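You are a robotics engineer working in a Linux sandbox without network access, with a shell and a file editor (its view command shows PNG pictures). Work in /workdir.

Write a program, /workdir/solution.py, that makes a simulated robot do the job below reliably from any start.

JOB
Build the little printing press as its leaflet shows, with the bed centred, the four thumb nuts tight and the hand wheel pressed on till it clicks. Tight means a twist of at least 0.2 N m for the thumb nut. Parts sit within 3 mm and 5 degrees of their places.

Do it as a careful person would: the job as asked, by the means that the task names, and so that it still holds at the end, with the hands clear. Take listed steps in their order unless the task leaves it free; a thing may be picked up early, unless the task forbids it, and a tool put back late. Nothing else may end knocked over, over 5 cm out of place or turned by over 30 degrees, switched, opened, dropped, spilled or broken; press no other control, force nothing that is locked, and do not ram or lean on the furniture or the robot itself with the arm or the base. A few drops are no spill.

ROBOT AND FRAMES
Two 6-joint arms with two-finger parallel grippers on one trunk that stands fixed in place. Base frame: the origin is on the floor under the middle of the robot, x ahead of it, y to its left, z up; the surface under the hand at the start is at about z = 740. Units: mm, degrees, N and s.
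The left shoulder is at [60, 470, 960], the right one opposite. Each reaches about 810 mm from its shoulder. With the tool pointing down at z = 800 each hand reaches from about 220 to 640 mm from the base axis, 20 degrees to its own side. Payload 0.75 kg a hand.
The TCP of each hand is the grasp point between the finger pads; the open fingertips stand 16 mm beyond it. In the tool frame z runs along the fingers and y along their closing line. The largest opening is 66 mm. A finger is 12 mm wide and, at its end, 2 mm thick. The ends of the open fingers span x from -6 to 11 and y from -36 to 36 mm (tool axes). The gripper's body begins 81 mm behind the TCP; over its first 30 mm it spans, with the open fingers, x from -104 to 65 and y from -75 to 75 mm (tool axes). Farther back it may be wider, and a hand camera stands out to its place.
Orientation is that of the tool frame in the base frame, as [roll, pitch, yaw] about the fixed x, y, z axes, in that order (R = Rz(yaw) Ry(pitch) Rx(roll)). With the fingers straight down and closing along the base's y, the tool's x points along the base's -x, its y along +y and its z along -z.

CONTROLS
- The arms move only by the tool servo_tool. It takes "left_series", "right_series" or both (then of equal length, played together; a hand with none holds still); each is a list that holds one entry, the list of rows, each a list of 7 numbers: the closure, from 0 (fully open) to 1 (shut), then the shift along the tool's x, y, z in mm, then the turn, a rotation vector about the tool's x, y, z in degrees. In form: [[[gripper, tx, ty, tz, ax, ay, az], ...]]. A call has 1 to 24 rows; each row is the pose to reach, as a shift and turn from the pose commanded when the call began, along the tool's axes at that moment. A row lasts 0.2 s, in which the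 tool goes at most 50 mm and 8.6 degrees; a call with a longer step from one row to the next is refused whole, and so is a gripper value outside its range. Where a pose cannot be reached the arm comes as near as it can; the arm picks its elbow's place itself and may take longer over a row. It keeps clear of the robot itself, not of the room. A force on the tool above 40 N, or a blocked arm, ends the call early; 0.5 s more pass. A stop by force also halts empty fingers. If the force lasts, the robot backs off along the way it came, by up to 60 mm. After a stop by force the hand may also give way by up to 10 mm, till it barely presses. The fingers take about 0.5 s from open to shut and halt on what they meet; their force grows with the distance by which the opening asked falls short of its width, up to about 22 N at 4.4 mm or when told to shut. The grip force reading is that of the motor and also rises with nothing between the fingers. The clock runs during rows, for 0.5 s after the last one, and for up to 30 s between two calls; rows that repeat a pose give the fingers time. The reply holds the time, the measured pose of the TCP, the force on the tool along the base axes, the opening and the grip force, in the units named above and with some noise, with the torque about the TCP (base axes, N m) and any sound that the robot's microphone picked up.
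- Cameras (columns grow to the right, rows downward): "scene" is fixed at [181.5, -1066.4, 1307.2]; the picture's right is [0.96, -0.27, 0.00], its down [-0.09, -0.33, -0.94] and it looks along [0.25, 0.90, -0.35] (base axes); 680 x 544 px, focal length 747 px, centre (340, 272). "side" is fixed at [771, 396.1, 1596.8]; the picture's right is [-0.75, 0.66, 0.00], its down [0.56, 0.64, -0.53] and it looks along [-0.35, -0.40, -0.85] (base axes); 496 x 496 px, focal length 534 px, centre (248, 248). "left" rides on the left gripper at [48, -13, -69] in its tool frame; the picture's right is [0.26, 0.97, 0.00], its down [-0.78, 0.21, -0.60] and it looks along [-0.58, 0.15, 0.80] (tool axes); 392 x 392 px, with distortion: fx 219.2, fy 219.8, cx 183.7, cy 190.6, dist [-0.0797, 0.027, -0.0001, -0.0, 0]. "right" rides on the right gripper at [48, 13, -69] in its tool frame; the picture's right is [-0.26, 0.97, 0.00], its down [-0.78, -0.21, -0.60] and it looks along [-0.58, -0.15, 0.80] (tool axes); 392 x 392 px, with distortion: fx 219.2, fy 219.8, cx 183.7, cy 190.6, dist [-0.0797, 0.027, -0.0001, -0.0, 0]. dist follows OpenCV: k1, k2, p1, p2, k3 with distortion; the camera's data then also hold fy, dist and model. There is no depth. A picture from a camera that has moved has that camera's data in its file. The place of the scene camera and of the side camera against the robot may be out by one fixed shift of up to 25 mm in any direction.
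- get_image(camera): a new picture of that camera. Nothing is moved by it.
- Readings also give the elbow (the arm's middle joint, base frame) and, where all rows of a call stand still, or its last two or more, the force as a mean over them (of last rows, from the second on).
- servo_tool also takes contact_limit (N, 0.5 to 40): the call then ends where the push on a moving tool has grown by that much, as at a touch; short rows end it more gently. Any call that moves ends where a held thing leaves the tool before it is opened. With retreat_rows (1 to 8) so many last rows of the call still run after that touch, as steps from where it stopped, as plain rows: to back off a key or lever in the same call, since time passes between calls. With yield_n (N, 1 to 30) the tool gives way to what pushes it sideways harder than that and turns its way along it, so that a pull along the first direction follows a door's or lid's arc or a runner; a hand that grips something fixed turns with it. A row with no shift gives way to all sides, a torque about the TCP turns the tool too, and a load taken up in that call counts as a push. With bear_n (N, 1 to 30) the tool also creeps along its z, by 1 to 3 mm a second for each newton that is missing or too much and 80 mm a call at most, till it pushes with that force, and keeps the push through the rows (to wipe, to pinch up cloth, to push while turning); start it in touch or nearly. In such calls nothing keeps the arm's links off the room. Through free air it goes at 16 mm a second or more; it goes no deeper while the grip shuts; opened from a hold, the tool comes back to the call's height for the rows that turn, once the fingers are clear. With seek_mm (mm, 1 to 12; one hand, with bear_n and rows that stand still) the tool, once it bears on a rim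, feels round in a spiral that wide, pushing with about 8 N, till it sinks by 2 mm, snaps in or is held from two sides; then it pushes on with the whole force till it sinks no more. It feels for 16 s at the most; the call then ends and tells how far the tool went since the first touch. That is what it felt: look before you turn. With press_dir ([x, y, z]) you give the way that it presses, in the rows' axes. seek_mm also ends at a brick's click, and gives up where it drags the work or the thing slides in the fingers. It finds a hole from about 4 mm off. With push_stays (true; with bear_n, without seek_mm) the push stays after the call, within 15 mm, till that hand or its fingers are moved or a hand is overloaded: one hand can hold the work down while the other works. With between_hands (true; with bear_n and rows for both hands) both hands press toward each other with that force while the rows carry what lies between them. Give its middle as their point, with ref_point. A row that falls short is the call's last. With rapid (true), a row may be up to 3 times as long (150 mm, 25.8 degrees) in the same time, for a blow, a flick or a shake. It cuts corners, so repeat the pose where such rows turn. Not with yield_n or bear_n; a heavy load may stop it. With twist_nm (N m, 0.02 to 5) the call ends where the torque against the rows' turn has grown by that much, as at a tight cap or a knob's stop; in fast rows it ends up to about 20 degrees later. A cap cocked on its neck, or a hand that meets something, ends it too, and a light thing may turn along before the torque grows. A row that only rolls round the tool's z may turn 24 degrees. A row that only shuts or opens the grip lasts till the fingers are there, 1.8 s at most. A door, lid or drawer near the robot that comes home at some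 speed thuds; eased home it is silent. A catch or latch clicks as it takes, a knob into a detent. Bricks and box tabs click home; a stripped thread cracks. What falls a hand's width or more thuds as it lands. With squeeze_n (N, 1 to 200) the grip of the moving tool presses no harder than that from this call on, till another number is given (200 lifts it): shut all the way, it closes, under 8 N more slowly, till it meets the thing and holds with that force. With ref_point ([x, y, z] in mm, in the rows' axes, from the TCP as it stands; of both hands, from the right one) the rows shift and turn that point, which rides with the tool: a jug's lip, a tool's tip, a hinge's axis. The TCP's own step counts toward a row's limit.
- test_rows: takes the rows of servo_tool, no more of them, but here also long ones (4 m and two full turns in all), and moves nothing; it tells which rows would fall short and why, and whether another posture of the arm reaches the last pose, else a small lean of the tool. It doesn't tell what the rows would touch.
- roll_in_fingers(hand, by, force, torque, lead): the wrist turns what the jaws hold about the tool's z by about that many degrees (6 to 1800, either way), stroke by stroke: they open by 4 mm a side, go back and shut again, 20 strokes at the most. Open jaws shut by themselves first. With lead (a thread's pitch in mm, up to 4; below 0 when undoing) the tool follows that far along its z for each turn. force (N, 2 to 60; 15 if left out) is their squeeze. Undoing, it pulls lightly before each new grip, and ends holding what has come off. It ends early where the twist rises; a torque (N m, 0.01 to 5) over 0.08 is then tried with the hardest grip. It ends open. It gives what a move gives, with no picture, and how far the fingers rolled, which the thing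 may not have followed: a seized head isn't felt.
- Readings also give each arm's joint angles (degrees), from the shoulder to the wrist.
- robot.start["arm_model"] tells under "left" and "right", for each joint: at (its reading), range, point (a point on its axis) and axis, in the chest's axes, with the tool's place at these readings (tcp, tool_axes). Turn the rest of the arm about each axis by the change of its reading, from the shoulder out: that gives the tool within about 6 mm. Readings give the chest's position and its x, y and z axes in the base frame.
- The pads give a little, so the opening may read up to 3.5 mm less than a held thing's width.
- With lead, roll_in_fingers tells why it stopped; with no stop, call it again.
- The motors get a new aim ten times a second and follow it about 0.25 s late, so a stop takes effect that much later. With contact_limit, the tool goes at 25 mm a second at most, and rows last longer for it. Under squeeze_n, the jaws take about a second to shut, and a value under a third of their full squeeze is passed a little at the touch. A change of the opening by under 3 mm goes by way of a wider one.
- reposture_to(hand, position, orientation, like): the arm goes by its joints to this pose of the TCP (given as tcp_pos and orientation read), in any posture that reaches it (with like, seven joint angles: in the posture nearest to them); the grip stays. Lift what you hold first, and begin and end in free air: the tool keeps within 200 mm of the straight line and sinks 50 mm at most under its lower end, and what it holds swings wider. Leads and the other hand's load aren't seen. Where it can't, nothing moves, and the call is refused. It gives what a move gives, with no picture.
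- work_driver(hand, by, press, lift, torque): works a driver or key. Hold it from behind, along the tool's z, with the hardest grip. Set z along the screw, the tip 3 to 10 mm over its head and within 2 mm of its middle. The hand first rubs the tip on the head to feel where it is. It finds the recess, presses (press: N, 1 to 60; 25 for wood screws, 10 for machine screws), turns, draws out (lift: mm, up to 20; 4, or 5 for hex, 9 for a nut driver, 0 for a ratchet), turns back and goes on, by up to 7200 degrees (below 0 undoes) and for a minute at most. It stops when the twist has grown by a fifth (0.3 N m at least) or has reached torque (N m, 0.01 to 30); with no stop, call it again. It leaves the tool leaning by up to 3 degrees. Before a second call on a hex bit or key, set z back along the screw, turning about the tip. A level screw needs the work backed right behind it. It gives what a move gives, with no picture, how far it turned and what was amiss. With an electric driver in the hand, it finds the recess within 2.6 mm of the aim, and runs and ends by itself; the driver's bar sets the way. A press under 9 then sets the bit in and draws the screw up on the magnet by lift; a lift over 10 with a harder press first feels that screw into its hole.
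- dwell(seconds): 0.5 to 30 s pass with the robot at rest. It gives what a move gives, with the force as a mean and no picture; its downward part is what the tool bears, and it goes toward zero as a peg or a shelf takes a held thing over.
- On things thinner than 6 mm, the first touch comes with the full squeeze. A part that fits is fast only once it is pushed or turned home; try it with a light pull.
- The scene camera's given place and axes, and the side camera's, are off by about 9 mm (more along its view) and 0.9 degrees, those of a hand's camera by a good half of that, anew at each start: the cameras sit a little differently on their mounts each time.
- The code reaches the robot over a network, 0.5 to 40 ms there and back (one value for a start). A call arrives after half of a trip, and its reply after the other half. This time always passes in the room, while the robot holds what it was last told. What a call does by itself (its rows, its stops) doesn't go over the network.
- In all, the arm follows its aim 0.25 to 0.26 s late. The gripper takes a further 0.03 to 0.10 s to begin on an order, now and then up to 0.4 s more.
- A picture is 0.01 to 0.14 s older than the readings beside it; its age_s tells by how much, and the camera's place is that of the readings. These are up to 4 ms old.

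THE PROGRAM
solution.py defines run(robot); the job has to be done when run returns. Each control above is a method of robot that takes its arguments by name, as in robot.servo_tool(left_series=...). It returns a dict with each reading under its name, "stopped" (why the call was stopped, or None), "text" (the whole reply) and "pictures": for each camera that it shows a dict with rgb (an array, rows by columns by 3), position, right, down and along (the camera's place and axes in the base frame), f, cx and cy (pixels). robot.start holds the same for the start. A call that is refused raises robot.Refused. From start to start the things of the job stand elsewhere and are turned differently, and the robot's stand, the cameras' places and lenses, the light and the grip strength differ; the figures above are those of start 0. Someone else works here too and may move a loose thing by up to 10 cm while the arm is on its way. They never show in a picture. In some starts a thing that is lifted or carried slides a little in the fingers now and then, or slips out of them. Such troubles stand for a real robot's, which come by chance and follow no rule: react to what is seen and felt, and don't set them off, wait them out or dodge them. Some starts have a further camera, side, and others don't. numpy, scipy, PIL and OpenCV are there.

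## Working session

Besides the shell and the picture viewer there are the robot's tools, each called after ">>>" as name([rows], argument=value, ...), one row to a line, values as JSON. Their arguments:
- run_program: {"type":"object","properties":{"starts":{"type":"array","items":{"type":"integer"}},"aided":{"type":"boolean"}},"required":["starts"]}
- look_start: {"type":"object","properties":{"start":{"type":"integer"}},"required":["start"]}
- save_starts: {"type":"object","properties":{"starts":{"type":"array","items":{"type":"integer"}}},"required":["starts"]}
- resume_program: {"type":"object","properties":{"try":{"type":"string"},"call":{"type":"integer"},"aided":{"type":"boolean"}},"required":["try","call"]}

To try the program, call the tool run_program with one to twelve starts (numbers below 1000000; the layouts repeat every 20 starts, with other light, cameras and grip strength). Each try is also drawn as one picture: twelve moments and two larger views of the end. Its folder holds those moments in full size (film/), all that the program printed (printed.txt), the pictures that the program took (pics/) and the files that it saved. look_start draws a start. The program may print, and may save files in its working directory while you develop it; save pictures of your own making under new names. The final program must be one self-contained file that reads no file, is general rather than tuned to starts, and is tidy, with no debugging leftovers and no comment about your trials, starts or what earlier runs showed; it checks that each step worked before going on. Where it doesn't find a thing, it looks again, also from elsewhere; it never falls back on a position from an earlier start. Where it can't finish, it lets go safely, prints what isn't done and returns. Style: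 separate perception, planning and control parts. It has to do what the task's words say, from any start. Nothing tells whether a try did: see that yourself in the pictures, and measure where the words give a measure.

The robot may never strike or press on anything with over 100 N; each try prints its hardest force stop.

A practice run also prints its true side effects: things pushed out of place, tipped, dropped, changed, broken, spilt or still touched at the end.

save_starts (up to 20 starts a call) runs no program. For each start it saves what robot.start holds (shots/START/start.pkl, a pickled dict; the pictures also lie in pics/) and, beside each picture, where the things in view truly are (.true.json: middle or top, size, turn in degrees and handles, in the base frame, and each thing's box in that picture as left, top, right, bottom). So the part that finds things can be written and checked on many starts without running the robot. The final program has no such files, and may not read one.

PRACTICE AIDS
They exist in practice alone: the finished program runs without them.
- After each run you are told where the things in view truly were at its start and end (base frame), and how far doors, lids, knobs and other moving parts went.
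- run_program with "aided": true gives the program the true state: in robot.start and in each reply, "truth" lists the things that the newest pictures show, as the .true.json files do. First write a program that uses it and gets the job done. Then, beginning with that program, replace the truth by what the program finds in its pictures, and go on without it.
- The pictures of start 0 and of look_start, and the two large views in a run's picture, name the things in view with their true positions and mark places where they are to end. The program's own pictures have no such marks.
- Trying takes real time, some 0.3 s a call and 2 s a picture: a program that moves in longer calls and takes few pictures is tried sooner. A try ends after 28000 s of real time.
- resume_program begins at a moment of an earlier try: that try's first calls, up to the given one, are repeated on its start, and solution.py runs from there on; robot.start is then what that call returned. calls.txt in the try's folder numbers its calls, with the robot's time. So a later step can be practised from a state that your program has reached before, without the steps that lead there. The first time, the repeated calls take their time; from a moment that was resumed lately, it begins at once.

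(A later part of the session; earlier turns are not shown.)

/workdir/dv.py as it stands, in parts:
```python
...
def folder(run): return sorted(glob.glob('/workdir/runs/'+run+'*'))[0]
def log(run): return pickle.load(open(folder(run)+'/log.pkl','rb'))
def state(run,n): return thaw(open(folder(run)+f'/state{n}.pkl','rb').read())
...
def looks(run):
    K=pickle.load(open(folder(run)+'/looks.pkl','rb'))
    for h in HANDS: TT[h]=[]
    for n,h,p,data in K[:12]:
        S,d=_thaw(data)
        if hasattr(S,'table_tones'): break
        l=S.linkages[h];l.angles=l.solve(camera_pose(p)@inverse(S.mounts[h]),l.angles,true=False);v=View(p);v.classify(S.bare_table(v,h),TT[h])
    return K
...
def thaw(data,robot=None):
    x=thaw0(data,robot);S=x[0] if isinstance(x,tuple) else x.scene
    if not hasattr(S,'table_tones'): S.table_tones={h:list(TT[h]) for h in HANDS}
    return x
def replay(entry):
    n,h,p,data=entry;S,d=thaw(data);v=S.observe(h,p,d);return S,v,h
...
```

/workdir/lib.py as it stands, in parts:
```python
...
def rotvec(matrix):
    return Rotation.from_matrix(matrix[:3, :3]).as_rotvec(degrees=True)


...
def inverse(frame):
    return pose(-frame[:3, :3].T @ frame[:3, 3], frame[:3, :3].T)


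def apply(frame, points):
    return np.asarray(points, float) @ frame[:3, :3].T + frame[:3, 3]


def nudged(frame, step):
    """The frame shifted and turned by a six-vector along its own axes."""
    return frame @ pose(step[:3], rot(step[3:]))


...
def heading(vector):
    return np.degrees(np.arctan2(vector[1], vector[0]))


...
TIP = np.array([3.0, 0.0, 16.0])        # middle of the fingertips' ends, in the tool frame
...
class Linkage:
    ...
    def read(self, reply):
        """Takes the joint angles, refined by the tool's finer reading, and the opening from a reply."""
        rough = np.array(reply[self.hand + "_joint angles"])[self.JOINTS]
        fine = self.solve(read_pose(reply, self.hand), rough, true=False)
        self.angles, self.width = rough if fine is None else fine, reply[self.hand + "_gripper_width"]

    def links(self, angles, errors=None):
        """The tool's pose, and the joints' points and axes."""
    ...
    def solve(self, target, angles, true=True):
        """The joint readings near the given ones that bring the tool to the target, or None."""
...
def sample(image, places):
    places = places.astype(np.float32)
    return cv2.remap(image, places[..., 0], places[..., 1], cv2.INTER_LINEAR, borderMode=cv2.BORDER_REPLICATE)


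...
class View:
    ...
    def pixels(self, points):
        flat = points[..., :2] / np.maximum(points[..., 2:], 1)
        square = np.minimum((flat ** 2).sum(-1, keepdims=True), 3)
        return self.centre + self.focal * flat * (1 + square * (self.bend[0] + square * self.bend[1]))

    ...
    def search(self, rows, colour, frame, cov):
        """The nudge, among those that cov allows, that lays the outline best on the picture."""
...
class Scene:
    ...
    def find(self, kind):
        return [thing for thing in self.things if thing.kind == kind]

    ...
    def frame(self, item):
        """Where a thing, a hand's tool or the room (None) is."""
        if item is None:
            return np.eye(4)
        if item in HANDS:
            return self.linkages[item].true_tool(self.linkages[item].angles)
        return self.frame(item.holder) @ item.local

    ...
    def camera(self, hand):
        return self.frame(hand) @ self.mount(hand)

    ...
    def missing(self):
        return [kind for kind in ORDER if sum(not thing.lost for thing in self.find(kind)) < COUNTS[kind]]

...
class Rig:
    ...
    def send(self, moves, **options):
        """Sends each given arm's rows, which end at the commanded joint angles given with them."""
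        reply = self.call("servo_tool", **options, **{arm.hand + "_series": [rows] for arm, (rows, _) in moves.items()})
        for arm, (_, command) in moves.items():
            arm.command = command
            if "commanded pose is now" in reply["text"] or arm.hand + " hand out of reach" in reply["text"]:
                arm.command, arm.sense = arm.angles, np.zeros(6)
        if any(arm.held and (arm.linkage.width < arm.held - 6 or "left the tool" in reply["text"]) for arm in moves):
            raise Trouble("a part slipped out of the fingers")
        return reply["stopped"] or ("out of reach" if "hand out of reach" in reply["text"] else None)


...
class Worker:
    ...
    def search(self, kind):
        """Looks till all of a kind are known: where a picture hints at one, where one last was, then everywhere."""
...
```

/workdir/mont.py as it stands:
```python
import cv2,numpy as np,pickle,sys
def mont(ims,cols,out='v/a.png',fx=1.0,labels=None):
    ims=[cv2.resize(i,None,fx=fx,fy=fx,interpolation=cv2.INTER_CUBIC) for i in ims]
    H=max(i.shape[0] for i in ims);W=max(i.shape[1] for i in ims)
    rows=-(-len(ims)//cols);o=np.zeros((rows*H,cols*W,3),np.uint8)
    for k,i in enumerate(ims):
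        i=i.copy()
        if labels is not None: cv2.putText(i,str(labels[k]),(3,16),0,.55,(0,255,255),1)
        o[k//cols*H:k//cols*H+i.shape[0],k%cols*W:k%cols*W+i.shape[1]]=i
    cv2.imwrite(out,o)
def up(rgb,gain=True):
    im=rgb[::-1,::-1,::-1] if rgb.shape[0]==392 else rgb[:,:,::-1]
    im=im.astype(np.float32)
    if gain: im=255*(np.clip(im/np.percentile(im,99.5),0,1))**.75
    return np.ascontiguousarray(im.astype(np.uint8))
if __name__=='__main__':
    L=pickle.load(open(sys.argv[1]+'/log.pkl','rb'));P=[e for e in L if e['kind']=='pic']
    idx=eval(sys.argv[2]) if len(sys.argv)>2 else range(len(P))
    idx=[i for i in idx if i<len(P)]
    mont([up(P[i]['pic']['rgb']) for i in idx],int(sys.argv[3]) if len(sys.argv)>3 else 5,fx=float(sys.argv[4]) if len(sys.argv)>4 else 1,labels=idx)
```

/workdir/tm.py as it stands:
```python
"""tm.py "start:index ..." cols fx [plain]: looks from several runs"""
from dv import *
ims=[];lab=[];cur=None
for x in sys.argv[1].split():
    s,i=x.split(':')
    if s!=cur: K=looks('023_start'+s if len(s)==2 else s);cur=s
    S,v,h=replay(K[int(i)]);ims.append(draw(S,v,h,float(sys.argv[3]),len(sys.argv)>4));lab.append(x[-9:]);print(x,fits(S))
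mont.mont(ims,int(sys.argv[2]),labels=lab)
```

View /workdir/v/a.png

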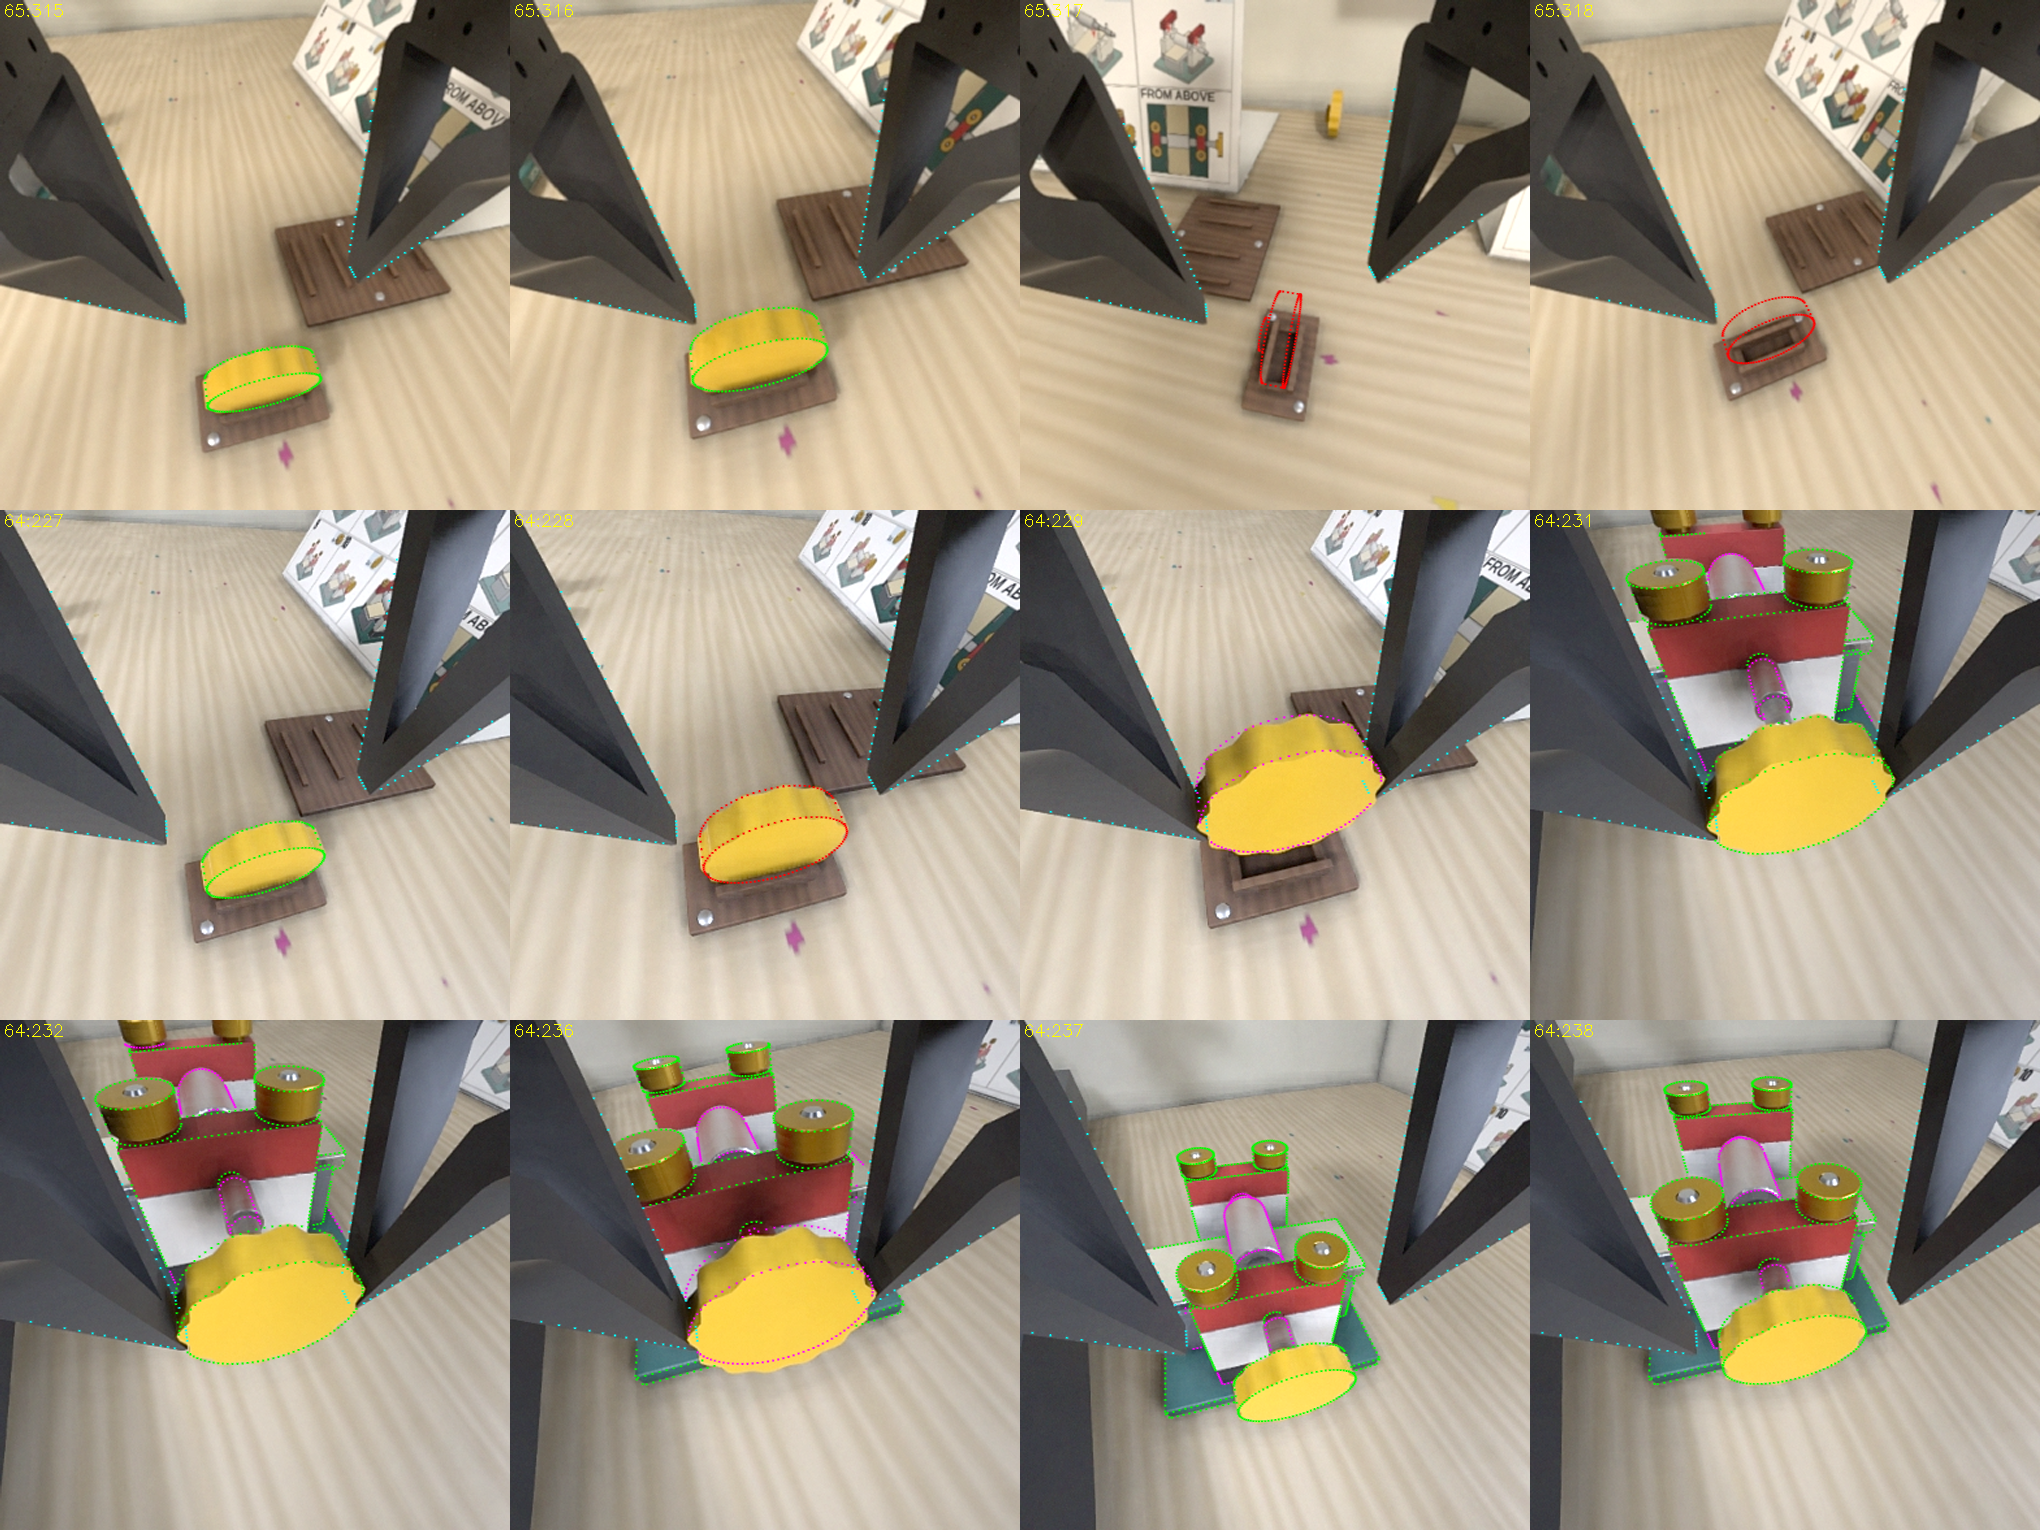

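```bash
cd /workdir && cat > z.py <<'E'
from dv import *
for s,i,calls in (('65',316,range(1538,1546)),('64',228,range(1109,1115)),('60',208,range(1049,1057)),('67',307,range(1328,1336))):
    K=looks('023_start'+s);L=log('023_start'+s)
    S,d=thaw(K[i-1][3]);w=S.find('wheel')[0];print(s,'before',S.frame(w)[:3,3],rotvec(S.frame(w)))
    S,v,h=replay(K[i-1]);w=S.find('wheel')[0];print(s,'1st',S.frame(w)[:3,3],rotvec(S.frame(w)))
    S,v,h=replay(K[i]);w=S.find('wheel')[0];print(s,'2nd',S.frame(w)[:3,3],rotvec(S.frame(w)),'errors',S.linkages[h].errors)
    for c in calls:
        n,k,r=L[c]
        if n!='servo_tool': continue
        S.linkages[h].read(r);T=S.frame(h);print('  ',c,'wheel in tool',apply(inverse(T),S.frame(w)[:3,3])-TIP,S.linkages[h].angles,r['right_gripper_width'])
E
python3 z.py
```

```text
65 before [ 553.8 -233.1  773.6] [ -0.4  -0.4 179.6]
65 1st [ 553.8 -233.1  773.7] [ -0.4  -0.4 179.6]
65 2nd [ 553.8 -233.1  773.7] [  0.   -0.4 179.6] errors [  0.6   0.3  -0.6  -2.2  -0.1   1.4  -0.1  -0.   -0.1  -3.1  -1.4   0.2  -0.2   0.1   0.    1.5   0.4   0.    0.    0.    0.   -0.    0.   -0.3  -2.7 -12.2  -0.1   0.2   0.1]
   1538 wheel in tool [14.3 13.6 22.7] [ 25.8  53.1  52.2   2.6  74.3 -65.5] 66.1
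   1540 wheel in tool [11.7 12.6 20. ] [ 25.7  53.   52.9   2.6  73.9 -65.5] 66.1
   1541 wheel in tool [ 9.8 13.1 20. ] [ 25.5  52.7  53.6   2.4  73.3 -65.4] 66.1
   1542 wheel in tool [11.1 14.4 -2.7] [ 25.5  54.5  54.5   2.6  70.  -65.4] 66.1
   1543 wheel in tool [10.4 13.4 -3.2] [ 25.5  54.3  55.    2.6  69.8 -65.5] 66.1
   1544 wheel in tool [10.3 13.  -3.2] [ 25.5  54.2  55.2   2.7  69.7 -65.5] 66.0
   1545 wheel in tool [12.8 11.6 -1.5] [ 25.7  54.   55.1   3.   70.  -66.2] 20.4
64 before [ 560.  -227.   773.1] [  0.6  -0.5 179.9]
64 1st [ 560.  -226.9  773.1] [  0.8  -0.6 179.9]
64 2nd [ 560.  -226.9  773.1] [  0.8  -0.6 179.9] errors [ 0.5  0.5 -0.3 -1.3  2.3  2.2  0.  -0.1 -0.3 13.   2.9 -0.7 -0.1 -0.2  0.   0.9  0.9 -0.   0.   0.  -0.   0.   0.   0.1 -2.3  4.3  0.2 -0.6  0.1]
   1109 wheel in tool [ 2.1  3.  23.1] [ 26.9  43.4  71.   -0.7  57.8 -63.9] 66.0
   1111 wheel in tool [ 1.5  1.6 20.3] [ 27.   43.4  71.6  -0.8  57.3 -63.9] 66.0
   1112 wheel in tool [ 0.1 -2.  -6.3] [ 27.   46.2  71.8  -1.1  54.9 -63.6] 66.0
   1113 wheel in tool [ 0.4 -0.8 -4.7] [ 27.   46.4  70.9  -1.1  55.8 -63.5] 66.0
   1114 wheel in tool [-0.2  0.4 -5.2] [ 27.   46.6  70.6  -1.4  55.9 -63.4] 53.6
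60 before [ 544.  -240.1  773.8] [  0.5  -0.1 179.7]
60 1st [ 544.  -240.1  773.8] [  0.5  -0.2 179.7]
60 2nd [ 544.1 -240.1  773.8] [  0.4  -0.3 179.8] errors [  0.2   0.   -0.5  -0.8  -0.1   2.5  -0.1   0.1  -0.1 -11.5  -9.2   0.4  -0.2   0.4   0.    0.8   0.1  -0.    0.    0.   -0.    0.1   0.    0.5   0.4   0.3  -0.8   0.1   0.3]
   1049 wheel in tool [ 6.1  4.8 21.7] [ 26.1  51.2  56.1   1.1  73.  -66.6] 66.2
   1051 wheel in tool [ 2.8  5.1 16.7] [ 26.   51.1  57.3   0.3  71.7 -66. ] 66.2
   1052 wheel in tool [ 2.9  5.4 18.5] [ 26.1  50.7  57.8   0.3  71.3 -65.9] 66.2
   1053 wheel in tool [ 5.   4.2 -0.1] [ 26.   51.8  59.3   1.   68.2 -66.2] 66.2
   1054 wheel in tool [ 4.3  1.9 -1.3] [ 26.1  51.8  59.5   1.   68.5 -66.2] 66.2
   1055 wheel in tool [ 4.   1.4 -1.4] [ 26.   51.8  59.6   1.1  68.5 -66.3] 66.2
   1056 wheel in tool [ 3.8  1.5 -1.7] [ 26.   51.8  59.6   1.1  68.5 -66.5] 53.7
67 before [ 561.7 -226.1  772.7] [  0.2  -0.3 179.8]
67 1st [ 561.7 -226.1  772.7] [  0.4  -0.4 179.9]
67 2nd [ 561.8 -226.   772.7] [  0.4  -0.5 180. ] errors [ -0.3  -0.2  -0.2   2.6  -1.1  -4.3  -0.1   0.1  -0.2   4.1  -3.    1.1   0.3   0.5   0.    0.9   1.4  -0.    0.    0.   -0.    0.    0.    1.6   3.7 -14.3  -0.1   0.1  -0.1]
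   1328 wheel in tool [ 4.   3.6 21.4] [ 28.2  46.9  65.3  -5.7  63.6 -56.1] 66.0
   1330 wheel in tool [ 2.3  0.8 20.4] [ 28.2  47.1  65.1  -5.8  64.6 -56.5] 66.0
   1331 wheel in tool [ 2.3  3.6 17.6] [ 28.2  47.1  65.8  -6.1  63.  -56.3] 66.0
   1332 wheel in tool [ 4.3  2.1 -4.4] [ 28.2  49.5  65.6  -5.8  60.7 -56.4] 66.0
   1333 wheel in tool [ 2.6 -2.1 -5.7] [ 28.2  49.6  65.7  -5.6  61.7 -56.7] 66.0
   1334 wheel in tool [5.6 3.9 0.7] [ 28.2  49.7  64.2  -5.7  62.4 -56.9] 66.0
   1335 wheel in tool [6.3 3.9 0.8] [ 28.3  49.8  63.8  -5.5  62.8 -57. ] 52.8
```

```bash
cd /workdir && cat > z.py <<'E'
from dv import *
import re
for s in ('65','60','67','64'):
    L=log('023_start'+s);txt=open(folder('023_start'+s)+'/printed.txt').read()
    for name,c in re.findall(r'== (.*) call (\d+)',txt)[1::2]+re.findall(r'== (14 nut) call (\d+)',txt):
        b=state('023_start'+s,int(c));print(s,name[:9],*[(a.bias,a.command-a.angles) for a in b.arms.values()])
    if s=='65':
        a=b.arms['right'];cmd=a.command
        for c in range(1536,1546):
            n,k,r=L[c]
            if n!='servo_tool': continue
            if 'right_series' in k:
                T=nudged(a.linkage.links(cmd)[0],np.array(k['right_series'][0][-1][1:]));a.linkage.read(r);cmd=a.linkage.solve(T,a.angles,true=False)
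                print(c,cmd,cmd-a.angles,r['text'][:60].replace('\n',' '))
E
python3 z.py | sed 's/array//g' | tr -s ' '
```

```text
65 base (([ 0.2, 0.1, -0. , -0.2, 0.1, 0. ]), ([-0.2, 0.2, 0.1, -0.4, 0.2, 0.1])) (([-0.5, -0.3, -0.6, 1.4, 0.3, -1. ]), ([-1.4, -0.3, -0.2, 1.2, 0.5, -1.2]))
65 1 saddle (([ 0.4, 0.2, -0. , -0.6, 0.2, 0.8]), ([ 1.2, 0.5, -0. , -0.6, 0.2, 1.3])) (([ 0. , -1.3, -0.6, 1.1, 0.1, -0.3]), ([ 0.2, -2.3, -1. , 1.1, 0.4, -0.2]))
65 3 rest (([-0. , -0.9, 0.9, 0. , -0.6, 0. ]), ([ 0. , -2.2, 1.3, 0.2, -1. , 0.2])) (([-0.2, -1.1, -0.3, 1.1, 0.2, -0.9]), ([-0.6, -0.4, -0.4, 1.2, 0.3, -0.7]))
65 5 spacer (([ 0.1, -0.7, -0.1, 0.1, 0. , -0.1]), ([ 0.4, -1.3, -0.5, -0.2, 0.2, 0.3])) (([-0.2, -1.1, -0.3, 1.2, 0.3, -0.8]), ([-1. , -0.1, -0.3, 1.3, 0.1, -1.1]))
65 7 bed (([ 0. , -0.5, -0.3, 0.2, -0.1, -0.1]), ([ 0.2, -1. , -1.1, 0.2, 0.3, 0.2])) (([ 0.1, 0.2, -0.8, -0.1, 0.3, 0.3]), ([-0.1, 0.8, -0.9, -0.2, 0.3, 0.1]))
65 9 clamp (([ 0. , -0.1, -0.1, -0.2, -0.2, -0. ]), ([ 0.4, -1.3, -0.4, 0. , -0.1, 0.3])) (([ 0.4, 0.5, -0.2, -0.1, 0.1, 0.4]), ([ 0.8, 0.5, -0.1, -0.4, -0.1, 0.7]))
65 11 nut (([ 0. , -0.6, 0.3, -0.1, -0.3, -0. ]), ([-0.1, -0.9, -0.7, -0. , 0.4, -0.8])) (([ 0.7, 0.8, 0.2, -0.3, -0.2, 0.9]), ([ 1.1, 0.6, 0.2, -0.4, -0.2, 1.1]))
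65 13 nut (([-0.3, 0.5, -0.8, -0.2, 0.1, -1.6]), ([-0.9, 1.3, -1.1, -0.5, 0.1, -1.9])) (([ 0.3, 0.1, -0. , 0.3, -0.3, 0.3]), ([-0.2, -1. , -0.6, 0.3, 0.1, 0.9]))
65 14 nut (([-0.3, 0.5, -0.8, -0.2, 0.1, -1.6]), ([-0.9, 1.3, -1.1, -0.5, 0.1, -1.9])) (([-0. , -0.2, -0.4, 0.2, -0.1, 1.6]), ([ 0.2, -0.9, -0.5, 0.1, -0.3, 3.1]))
1536 [ 25. 47.3 59. 2.8 74. -63.7] [-1.3 -4. 8.7 -0.3 -4.4 2.1] clock: 2207.3 left_tcp_pos: [223.4, 382.8, 978.8] left_orien
1538 [ 24.7 47.3 61.2 1.9 69.6 -63.1] [-1.1 -5.8 9. -0.7 -4.7 2.4] clock: 2209.1 left_tcp_pos: [223.4, 382.8, 978.8] left_orien
1540 [ 24.5 46.9 62.1 1.9 69. -63.1] [-1.2 -6.1 9.2 -0.7 -4.9 2.4] clock: 2210.3 left_tcp_pos: [223.4, 382.8, 978.8] left_orien
1541 [ 24.3 46.7 62.3 1.9 68.7 -63.1] [-1.2 -6. 8.8 -0.5 -4.6 2.3] clock: 2211.0 left_tcp_pos: [223.4, 382.8, 978.8] left_orien
1542 [ 24.3 48.8 62.8 2.3 65.9 -63.1] [-1.3 -5.7 8.3 -0.3 -4.1 2.2] clock: 2212.8 left_tcp_pos: [223.4, 382.8, 978.8] left_orien
1543 [ 24.2 48.4 63.7 2.3 65.5 -63.7] [-1.3 -5.9 8.7 -0.4 -4.3 1.9] clock: 2213.5 left_tcp_pos: [223.4, 382.8, 978.8] left_orien
1544 [ 24.1 48.4 63.6 2.3 65.5 -63.7] [-1.4 -5.8 8.5 -0.4 -4.2 1.9] clock: 2214.3 left_tcp_pos: [223.4, 382.8, 978.8] left_orien
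1545 [ 24.1 48.4 63.6 2.3 65.5 -63.7] [-1.6 -5.6 8.5 -0.8 -4.5 2.5] clock: 2215.2 left_tcp_pos: [223.4, 382.8, 978.8] left_orien
60 base (([ 0.3, -0. , -0.3, -0.1, 0.5, 0.2]), ([ 0.5, 0.1, -0.2, -0.3, 0.8, 0.8])) (([ 0.2, 0.1, -0.5, -0.4, 0.2, 0.2]), ([ 0.2, 0.6, -0.4, -0.7, 0.7, 0.4]))
60 1 saddle (([-0.1, 0.2, 0.1, 0.1, -0.3, -0.5]), ([-0.7, 0.2, 0.1, 0.2, -0.1, -0.9])) (([ 0. , -0.4, 0.1, 0.4, -0.2, -0.2]), ([ 0.1, -1.4, -0.1, 0.3, 0.1, -0.3]))
60 3 rest (([-0.2, -0.7, 0.4, 0.3, -0.1, -0. ]), ([ 0.1, -1.3, -0.5, 0.4, 0.1, 0.2])) (([ 0.1, -0.1, -0.3, -0.5, 0.2, 0.3]), ([ 0.3, 0.9, -0.7, -0.6, 0.3, 0.5]))
60 5 spacer (([-0.1, -0.4, 0. , 0.3, 0.1, -0.1]), ([-0.1, -1.2, -0.4, 0.3, 0.2, -0.4])) (([ 0.2, 0.4, -0.8, -0.4, 0.6, 0.7]), ([ 1. , -0.1, -0.7, -0.9, 1.1, 1.1]))
60 7 bed (([-0.1, -1.2, 0.8, 0.1, -1.1, 0.3]), ([-0.2, -2. , 0.9, 0. , -0.8, 0.1])) (([ 0.2, 0.2, -0.7, -0.2, 0.8, 0.2]), ([ 0.6, 0.6, -0.8, -0.4, 0.8, 0.3]))
60 9 clamp (([-0.1, -0.7, 0.6, 0.1, -0.7, 0.2]), ([-0.1, -1.6, 0.5, 0.3, -0.5, -0.5])) (([-0.1, 0.3, -0.5, 0.2, 0.4, -0.3]), ([-0.1, 0.9, -0.6, 0. , 0.5, -0.3]))
60 11 nut (([-0.1, -0.8, 0.9, 0.2, -0.2, -0.4]), ([ 0. , -1.1, -0.2, -0.1, -0.2, -1.7])) (([ 0.1, 0.4, -0.3, -0.1, 0.5, 0.2]), ([ 0.4, 0.3, -0.4, -0.3, 0.6, 0.2]))
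60 13 nut (([-0.5, 0.1, -0.6, -0.2, -0.3, -2. ]), ([-1.4, 1.4, -1. , -0.2, -0.4, -2.8])) (([ 0.3, -0.6, 0.1, 0.3, -0.2, 0.7]), ([-0. , -1.5, -0.1, 0.2, 0. , 1.8]))
60 14 nut (([-0.5, 0.1, -0.6, -0.2, -0.3, -2. ]), ([-1.4, 1.5, -1. , -0.2, -0.5, -2.8])) (([ 0.1, 0. , -0.3, 0. , -0. , 1.2]), ([-0. , -1.1, -0.7, 0.2, 0.5, 1. ]))
67 base (([ 0.1, -0.2, -0.4, -0.5, 0.4, -0. ]), ([ 0.2, 0.1, -0.3, -0.6, 0.6, 0.1])) (([ 0.1, 0. , -0.5, -0.3, 0.3, 0.2]), ([ 0.1, -0.2, -0.3, -0.5, 1.1, 0.4]))
67 1 saddle (([ 0.1, 0.4, -0.6, -0.6, 0.5, 0.4]), ([ 0.5, 0.3, -0.8, -0.7, 0.7, 0.4])) (([-0. , -0.6, 0.1, 0.1, -0.2, -0.1]), ([ 0.2, -0.8, -0.9, 0.3, 0.3, -0.2]))
67 3 rest (([-0. , -0.6, 0.5, -0.1, -0. , 0. ]), ([ 0.2, -2.3, 1.2, -0.1, -0.8, -0.1])) (([-0. , 0. , -0.5, -0.5, 0.4, -0.2]), ([ 0.2, 0.7, -0.5, -0.6, 0.5, 0.2]))
67 5 spacer (([-0.1, -0.7, 0.4, -0.1, 0.1, -0. ]), ([ 0.2, -1.6, 0. , -0.1, 0.1, 0. ])) (([ 0.2, 0. , -0.3, -0.3, 0.5, 0.4]), ([ 0.6, 0.1, -0.4, -0.5, 0.7, 0.7]))
67 7 bed (([-0.1, -0.9, 0.3, -0.1, -0.1, 0.2]), ([-0.2, -1.3, -0.6, 0.1, 0.4, -0.2])) (([ 0.1, 0.1, -0.1, -0.4, 0.5, 0.3]), ([ 0.1, 0.3, -0.4, -0.4, 0.6, 0.2]))
67 9 clamp (([ 0. , -0.3, 0. , -0. , 0.3, 0.1]), ([ 0.2, -1.3, -0.3, 0. , 0.3, -0.3])) (([ 0.3, -0. , -0.5, -0.4, 0.2, 0.7]), ([ 1. , 0.7, -0.5, -0.7, 0.7, 1.2]))
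67 11 nut (([-0.1, -0.4, -0.1, -0. , 0.2, -0.9]), ([ 0. , -0.7, -1.2, -0.2, 0.6, -1. ])) (([-0.1, 0.4, -0.1, -0.5, 0.2, -0.1]), ([ 0.1, 0.3, -0.2, -0.7, 0.4, -0. ]))
67 13 nut (([-0.6, 0.4, -0.9, -0.2, -0.1, -1.7]), ([-1.8, 1.8, -1.2, -0.5, -0.6, -3.1])) (([-0.1, -0.7, 0.6, 0.1, -0.3, 0.1]), ([ 0. , -1. , -0.6, 0.4, 0.2, 0.8]))
67 14 nut (([-0.6, 0.4, -0.9, -0.2, -0.1, -1.7]), ([-1.8, 1.8, -1.2, -0.5, -0.6, -3.1])) (([-0.1, 0. , -0.4, 0.2, 0.2, 1.1]), ([-0. , -1. , -0.7, -0.2, 0.4, 1.4]))
64 base (([ 0.1, 0.4, -0.4, -0.3, 0.5, 0.3]), ([ 0.2, 0.3, -0.3, -0.5, 0.7, 0.4])) (([ 0.4, 0.3, -0.2, -0.6, 0.3, 0.5]), ([ 0.6, 0.2, 0. , -0.8, 0.7, 0.8]))
64 1 saddle (([ 0.2, 0.4, -0.2, -0.4, 0.4, 0.6]), ([ 0.4, 0.4, -0.4, -0.2, 0.5, 0.5])) (([ 0. , -0.3, 0.2, 0.2, -0.2, 0. ]), ([-0. , -1.2, -0.3, 0.2, -0.1, 0.1]))
64 3 rest (([ 0.1, -0.6, 0.4, 0.3, -0.1, -0.2]), ([ 0.2, -2.3, 1. , 0.1, -0.7, -0. ])) (([ 0.2, 0. , -0.4, -0.5, 0.3, 0.4]), ([ 0.5, 0.5, -0.5, -0.5, 0.7, 0.5]))
64 5 spacer (([-0. , -0.4, -0.1, 0.3, 0.1, -0.1]), ([-0.2, -1.3, -0.4, 0.2, 0.2, -0.2])) (([ 0. , 0.2, -0.4, -0.1, 0.5, 0. ]), ([ 0.3, 0.6, -0.5, -0.3, 0.6, 0.3]))
64 7 bed (([-0. , -0.8, 0.1, 0.3, -0.1, -0.1]), ([ 0.2, -1.6, -0.2, 0.5, 0.1, 0.3])) (([ 0.3, 0.3, -0.4, -0.5, 0.6, 0.6]), ([ 0.6, 0.3, -0.4, -0.6, 0.9, 0.7]))
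64 9 clamp (([-0. , -0.2, -0.4, 0.3, 0.2, -0.2]), ([ 0.1, -0.8, -0.9, 0.5, 0.5, -0.4])) (([ 0.3, 0. , -0.3, -0.2, 0.3, 0.5]), ([ 0.3, 0.3, -0.4, -0.3, 0.6, 0.3]))
64 11 nut (([-0. , -0.3, -0.2, 0.2, 0.2, -0.3]), ([ 0.1, -1.2, -0.6, -0.1, 0.5, -0.4])) (([ 0.1, 0.2, -0.3, -0.3, 0.2, 0.3]), ([ 0.1, 0.9, -0.5, -0.3, 0.4, 0.2]))
64 13 nut (([-0.2, 0.4, -0.8, -0.3, -0. , -0.9]), ([-1.6, 1.6, -1.1, -0.4, -0.3, -2.8])) (([-0. , -0.2, -0.5, 0.4, 0.1, 0. ]), ([-0.1, -1.1, -0.4, 0.1, -0.1, 1. ]))
64 14 nut (([-0.2, 0.4, -0.8, -0.3, -0. , -0.9]), ([-1.6, 1.6, -1.1, -0.4, -0.3, -2.8])) (([ 0.1, -0.2, -0.2, 0.2, -0.1, 0.9]), ([ 0.2, -1.1, -0.4, 0.4, 0. , 0.3]))
```

```bash
cd /workdir && cat > z.py <<'E'
from dv import *
L=log('023_start65')
for n,k,r in L[1400:1535]:
    if r.get('stopped'): print(r['stopped'][:400]);print([l for l in r['text'].split('\n') if 'command' in l]);break
ims=[]
for s,i in (('64',231),('60',211),('67',310),('67',308)):
    K=looks('023_start'+s);S,v,h=replay(K[i]);w=S.find('wheel')[0];seen=inverse(S.camera(h))@S.frame(w)
    g=np.stack(np.meshgrid(np.linspace(-35,35,490),np.linspace(35,-35,490)),-1)
    P=np.stack([g[...,0],np.full(g.shape[:2],6.),g[...,1]],-1)
    im=sample(v.rgb,v.pixels(apply(seen,P.reshape(-1,3))).reshape(490,490,2))
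    im=np.ascontiguousarray(im.clip(0,255).astype(np.uint8)[...,::-1])
    for r in (26,28): cv2.circle(im,(245,245),int(r*7),(255,0,0),1)
    ims.append(im);print(apply(inverse(S.frame(h)),S.frame(w)[:3,3])-TIP,rotvec(inverse(S.frame(h))@S.frame(w)))
mont.mont(ims,4)
E
python3 z.py
```

```text
stopped in row 6 (right hand): the torque grew by the amount asked; the commanded pose is now the measured one
['stopped in row 6 (right hand): the torque grew by the amount asked; the commanded pose is now the measured one']
[ 1.   0.2 -5.9] [126.8 126.7   1.2]
[ 4.8  0.3 -2.9] [-126.9 -127.3    0.4]
[ 6.   0.3 -1.4] [127.4 127.1   0. ]
[ 5.9  0.2 -0.8] [-127.3 -127.     0.3]
```

View /workdir/v/a.png

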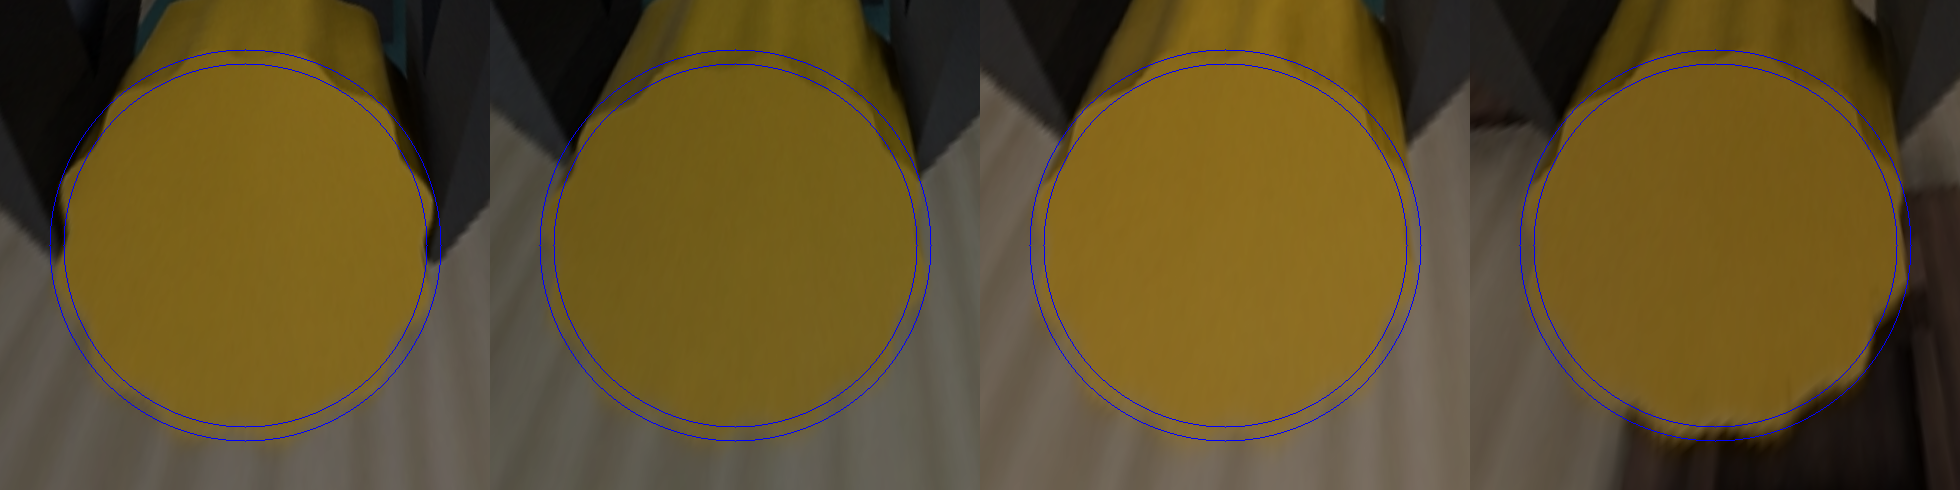

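```bash
cd /workdir && grep -A6 "== 6 spacer" runs/023_start67/printed.txt | cut -c1-120; head -22 runs/023_start63/printed.txt | cut -c1-190;  head -14 runs/023_start60/printed.txt | cut -c1-190; python3 -c "
from dv import *
import re
for s in ('67','61'):
  c=int(re.search(r'== 6 spacer call (\d+)',open(folder('023_start'+s)+'/printed.txt').read())[1]);K=looks('023_start'+s)
  print([(i,k[0]) for i,k in enumerate(K) if c<k[0]][:12])
K=looks('023_start63');print([(i,k[0],k[1][0]) for i,k in enumerate(K)][10:30])
"
```

```text
== 6 spacer call 461 clock 644.7 real 1063
pick left bed [654.3 280.7 745.1] tilt 24 58 57.5 661.4
TROUBLE the base is not where it was 682.0
pick left bed [394.4 321.7 745.3] tilt 0 58 57.6 719.8
TROUBLE the base is not where it was 738.0
pick left bed [394.6 324.9 745.4] tilt 0 58 57.6 774.0
TROUBLE the base is not where it was 792.3
== survey call 26 clock 55.1 real 131
stud 7.7
stud 7.6
drag None [445.5  34.8 739.9] -91.64386736643641 [449.6  34.2 740. ] -89.47822233466876 [421.   96.3 800. ] [422.1 -28.5 801. ] [7.7, 7.8]
drag None [341.1  16.  740. ] -103.36955558366718 [347.6  16.7 740. ] -97.0930801494871 [327.7  83.3 800.5] [312.  -43.  801.6] [7.7, 7.7]
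drag None [305.  10. 740.] -108.0 [315.6  10.6 740. ] -98.80353126264863 [297.7  77.8 800.9] [278.2 -48.1 801.9] [7.7, 7.7]
== base call 50 clock 105.0 real 216
TROUBLE the fingers cannot get at the saddle 105.0
TROUBLE the fingers cannot get at the saddle 105.0
TROUBLE the fingers cannot get at the saddle 105.0
TROUBLE the fingers cannot get at the saddle 105.0
TROUBLE the fingers cannot get at the saddle 105.0
TROUBLE the fingers cannot get at the saddle 105.0
TROUBLE the fingers cannot get at the saddle 105.0
TROUBLE the fingers cannot get at the saddle 105.0
TROUBLE the fingers cannot get at the saddle 105.0
TROUBLE the fingers cannot get at the saddle 105.0
TROUBLE the fingers cannot get at the saddle 105.0
TROUBLE the fingers cannot get at the saddle 105.0
GAVE UP the fingers cannot get at the saddle
== survey call 26 clock 60.9 real 143
TROUBLE the way for the base does not get clear 60.9
pick left saddle [340.9 124.3 752.2] tilt 0 20 19.3 82.4
pick right saddle [387.9 -86.2 752.1] tilt 0 20 19.2 109.5
pick left nut [426.   63.2 746.9] tilt 0 26 0.0 136.3
TROUBLE the fingers did not close on the nut 136.3
stud 8.1
stud 7.5
drag None [451.1  23.8 740. ] -93.67866867650616 [454.2  24.2 740. ] -89.25978167458008 [425.4  83.5 799.5] [427.  -35.9 800.6] [8.1, 7.7]
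drag None [346.   13.9 740. ] -102.84643996050951 [351.4  14.1 740. ] -96.1070198420369 [330.   77.4 799.9] [317.2 -43.1 800.8] [8.1, 7.7]
drag None [305.  10. 740.] -108.00000000000003 [314.7  10.9 740. ] -97.90178512353432 [295.4  75.2 800.4] [278.6 -45.6 801.1] [8.1, 7.7]
== base call 99 clock 187.5 real 337
pick left saddle [246.7 235.2 751.8] tilt 0 20 19.1 198.3
peck saddle [0. 0.] [ -0.4  -0.5 110.4   0.1  -0.1  -0.3]
[(110, 464), (111, 466), (112, 472), (113, 474), (114, 475), (115, 477), (116, 479), (117, 481), (118, 483), (119, 487), (120, 492), (121, 496)]
[(80, 325), (81, 327), (82, 333), (83, 335), (84, 336), (85, 338), (86, 340), (87, 342), (88, 344), (89, 348), (90, 354), (91, 358)]
[(10, 24, 'r'), (11, 26, 'r'), (12, 29, 'l'), (13, 34, 'r'), (14, 45, 'l'), (15, 49, 'r')]
```

```bash
cd /workdir && python3 tm.py "67:113 67:115 67:116 67:117 61:83 61:85 63:6 63:7 63:13 63:14 63:15 60:22" 4 1.3; python3 -c "
from dv import *
for s,n in (('63',26),('63',50),('60',26)):
  b=state('023_start'+s,n);S=b.scene
  print(s,n,[(t.kind[:6]+'?'*t.lost,S.frame(t)[:2,3].round().tolist(),round(heading(S.frame(t)[:3,0]))) for t in S.things if S.frame(t)[1,3]<160 and S.frame(t)[0,3]<600 or t.lost], S.missing())
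"
```

```text
67:113 nut:0.66/0.83 bed*:0.91/0.49 clamp:0.95/0.79 spacer*:1.00/0.80
67:115 base? nut:0.77/0.77 bed*:0.97/0.47
67:116 base? bed*:0.95/0.46 clamp:1.00/0.82
67:117 base? nut:0.63/0.84 nut:0.90/0.81 bed*:0.93/0.53
61:83 clamp:1.00/0.85 bed*:0.94/0.38 spacer*:0.95/0.67
61:85 base? clamp:1.00/0.84 bed*:0.95/0.45
63:6 base:0.89/0.77 nut:1.00/0.83 nut:0.93/0.87 spacer:0.90/0.57
63:7 base:0.72/0.70 nut:0.92/0.79 nut:0.93/0.80 spacer:0.96/0.66 clamp:0.99/0.76
63:13 base:0.91/0.83 nut:0.82/0.83 clamp:1.00/0.82 saddle:1.00/0.61 spacer:0.72/0.32 bed:0.94/0.55
63:14 base:0.97/0.79 nut:0.94/0.81 nut:0.81/0.76 spacer:0.95/0.43 clamp:0.89/0.36 wheel:0.90/0.59 black :0.85/0.36
63:15 base:0.93/0.83 nut:0.94/0.78 saddle:1.00/0.53 nut:0.91/0.72 spacer:0.85/0.50
60:22 base:0.94/0.83 spacer:0.85/0.35 nut:0.90/0.76 saddle:1.00/0.52
63 26 [('base', [550.0, 53.0], -80), ('nut', [560.0, -71.0], 16), ('nut', [522.0, -163.0], -14), ('spacer', [430.0, -159.0], 105), ('clamp', [446.0, -215.0], -93), ('wheel', [546.0, -236.0], 180), ('rest', [531.0, -311.0], -110)] ['saddle']
63 50 [('base', [314.0, 11.0], -100), ('nut', [559.0, -72.0], 16), ('nut', [522.0, -163.0], -14), ('spacer', [430.0, -159.0], 105), ('clamp', [446.0, -215.0], -93), ('wheel', [546.0, -236.0], 179), ('rest', [531.0, -311.0], -109), ('saddle', [370.0, -58.0], 107)] []
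60 26 [('base', [560.0, 32.0], -83), ('nut', [426.0, 64.0], 16), ('saddle', [342.0, 124.0], -99), ('spacer?', [655.0, 139.0], -179), ('wheel', [544.0, -240.0], 180), ('nut', [553.0, -90.0], 8), ('nut', [548.0, -140.0], -1), ('saddle', [389.0, -86.0], 125), ('clamp', [456.0, -235.0], 95), ('rest', [518.0, -297.0], -120)] ['spacer']
```

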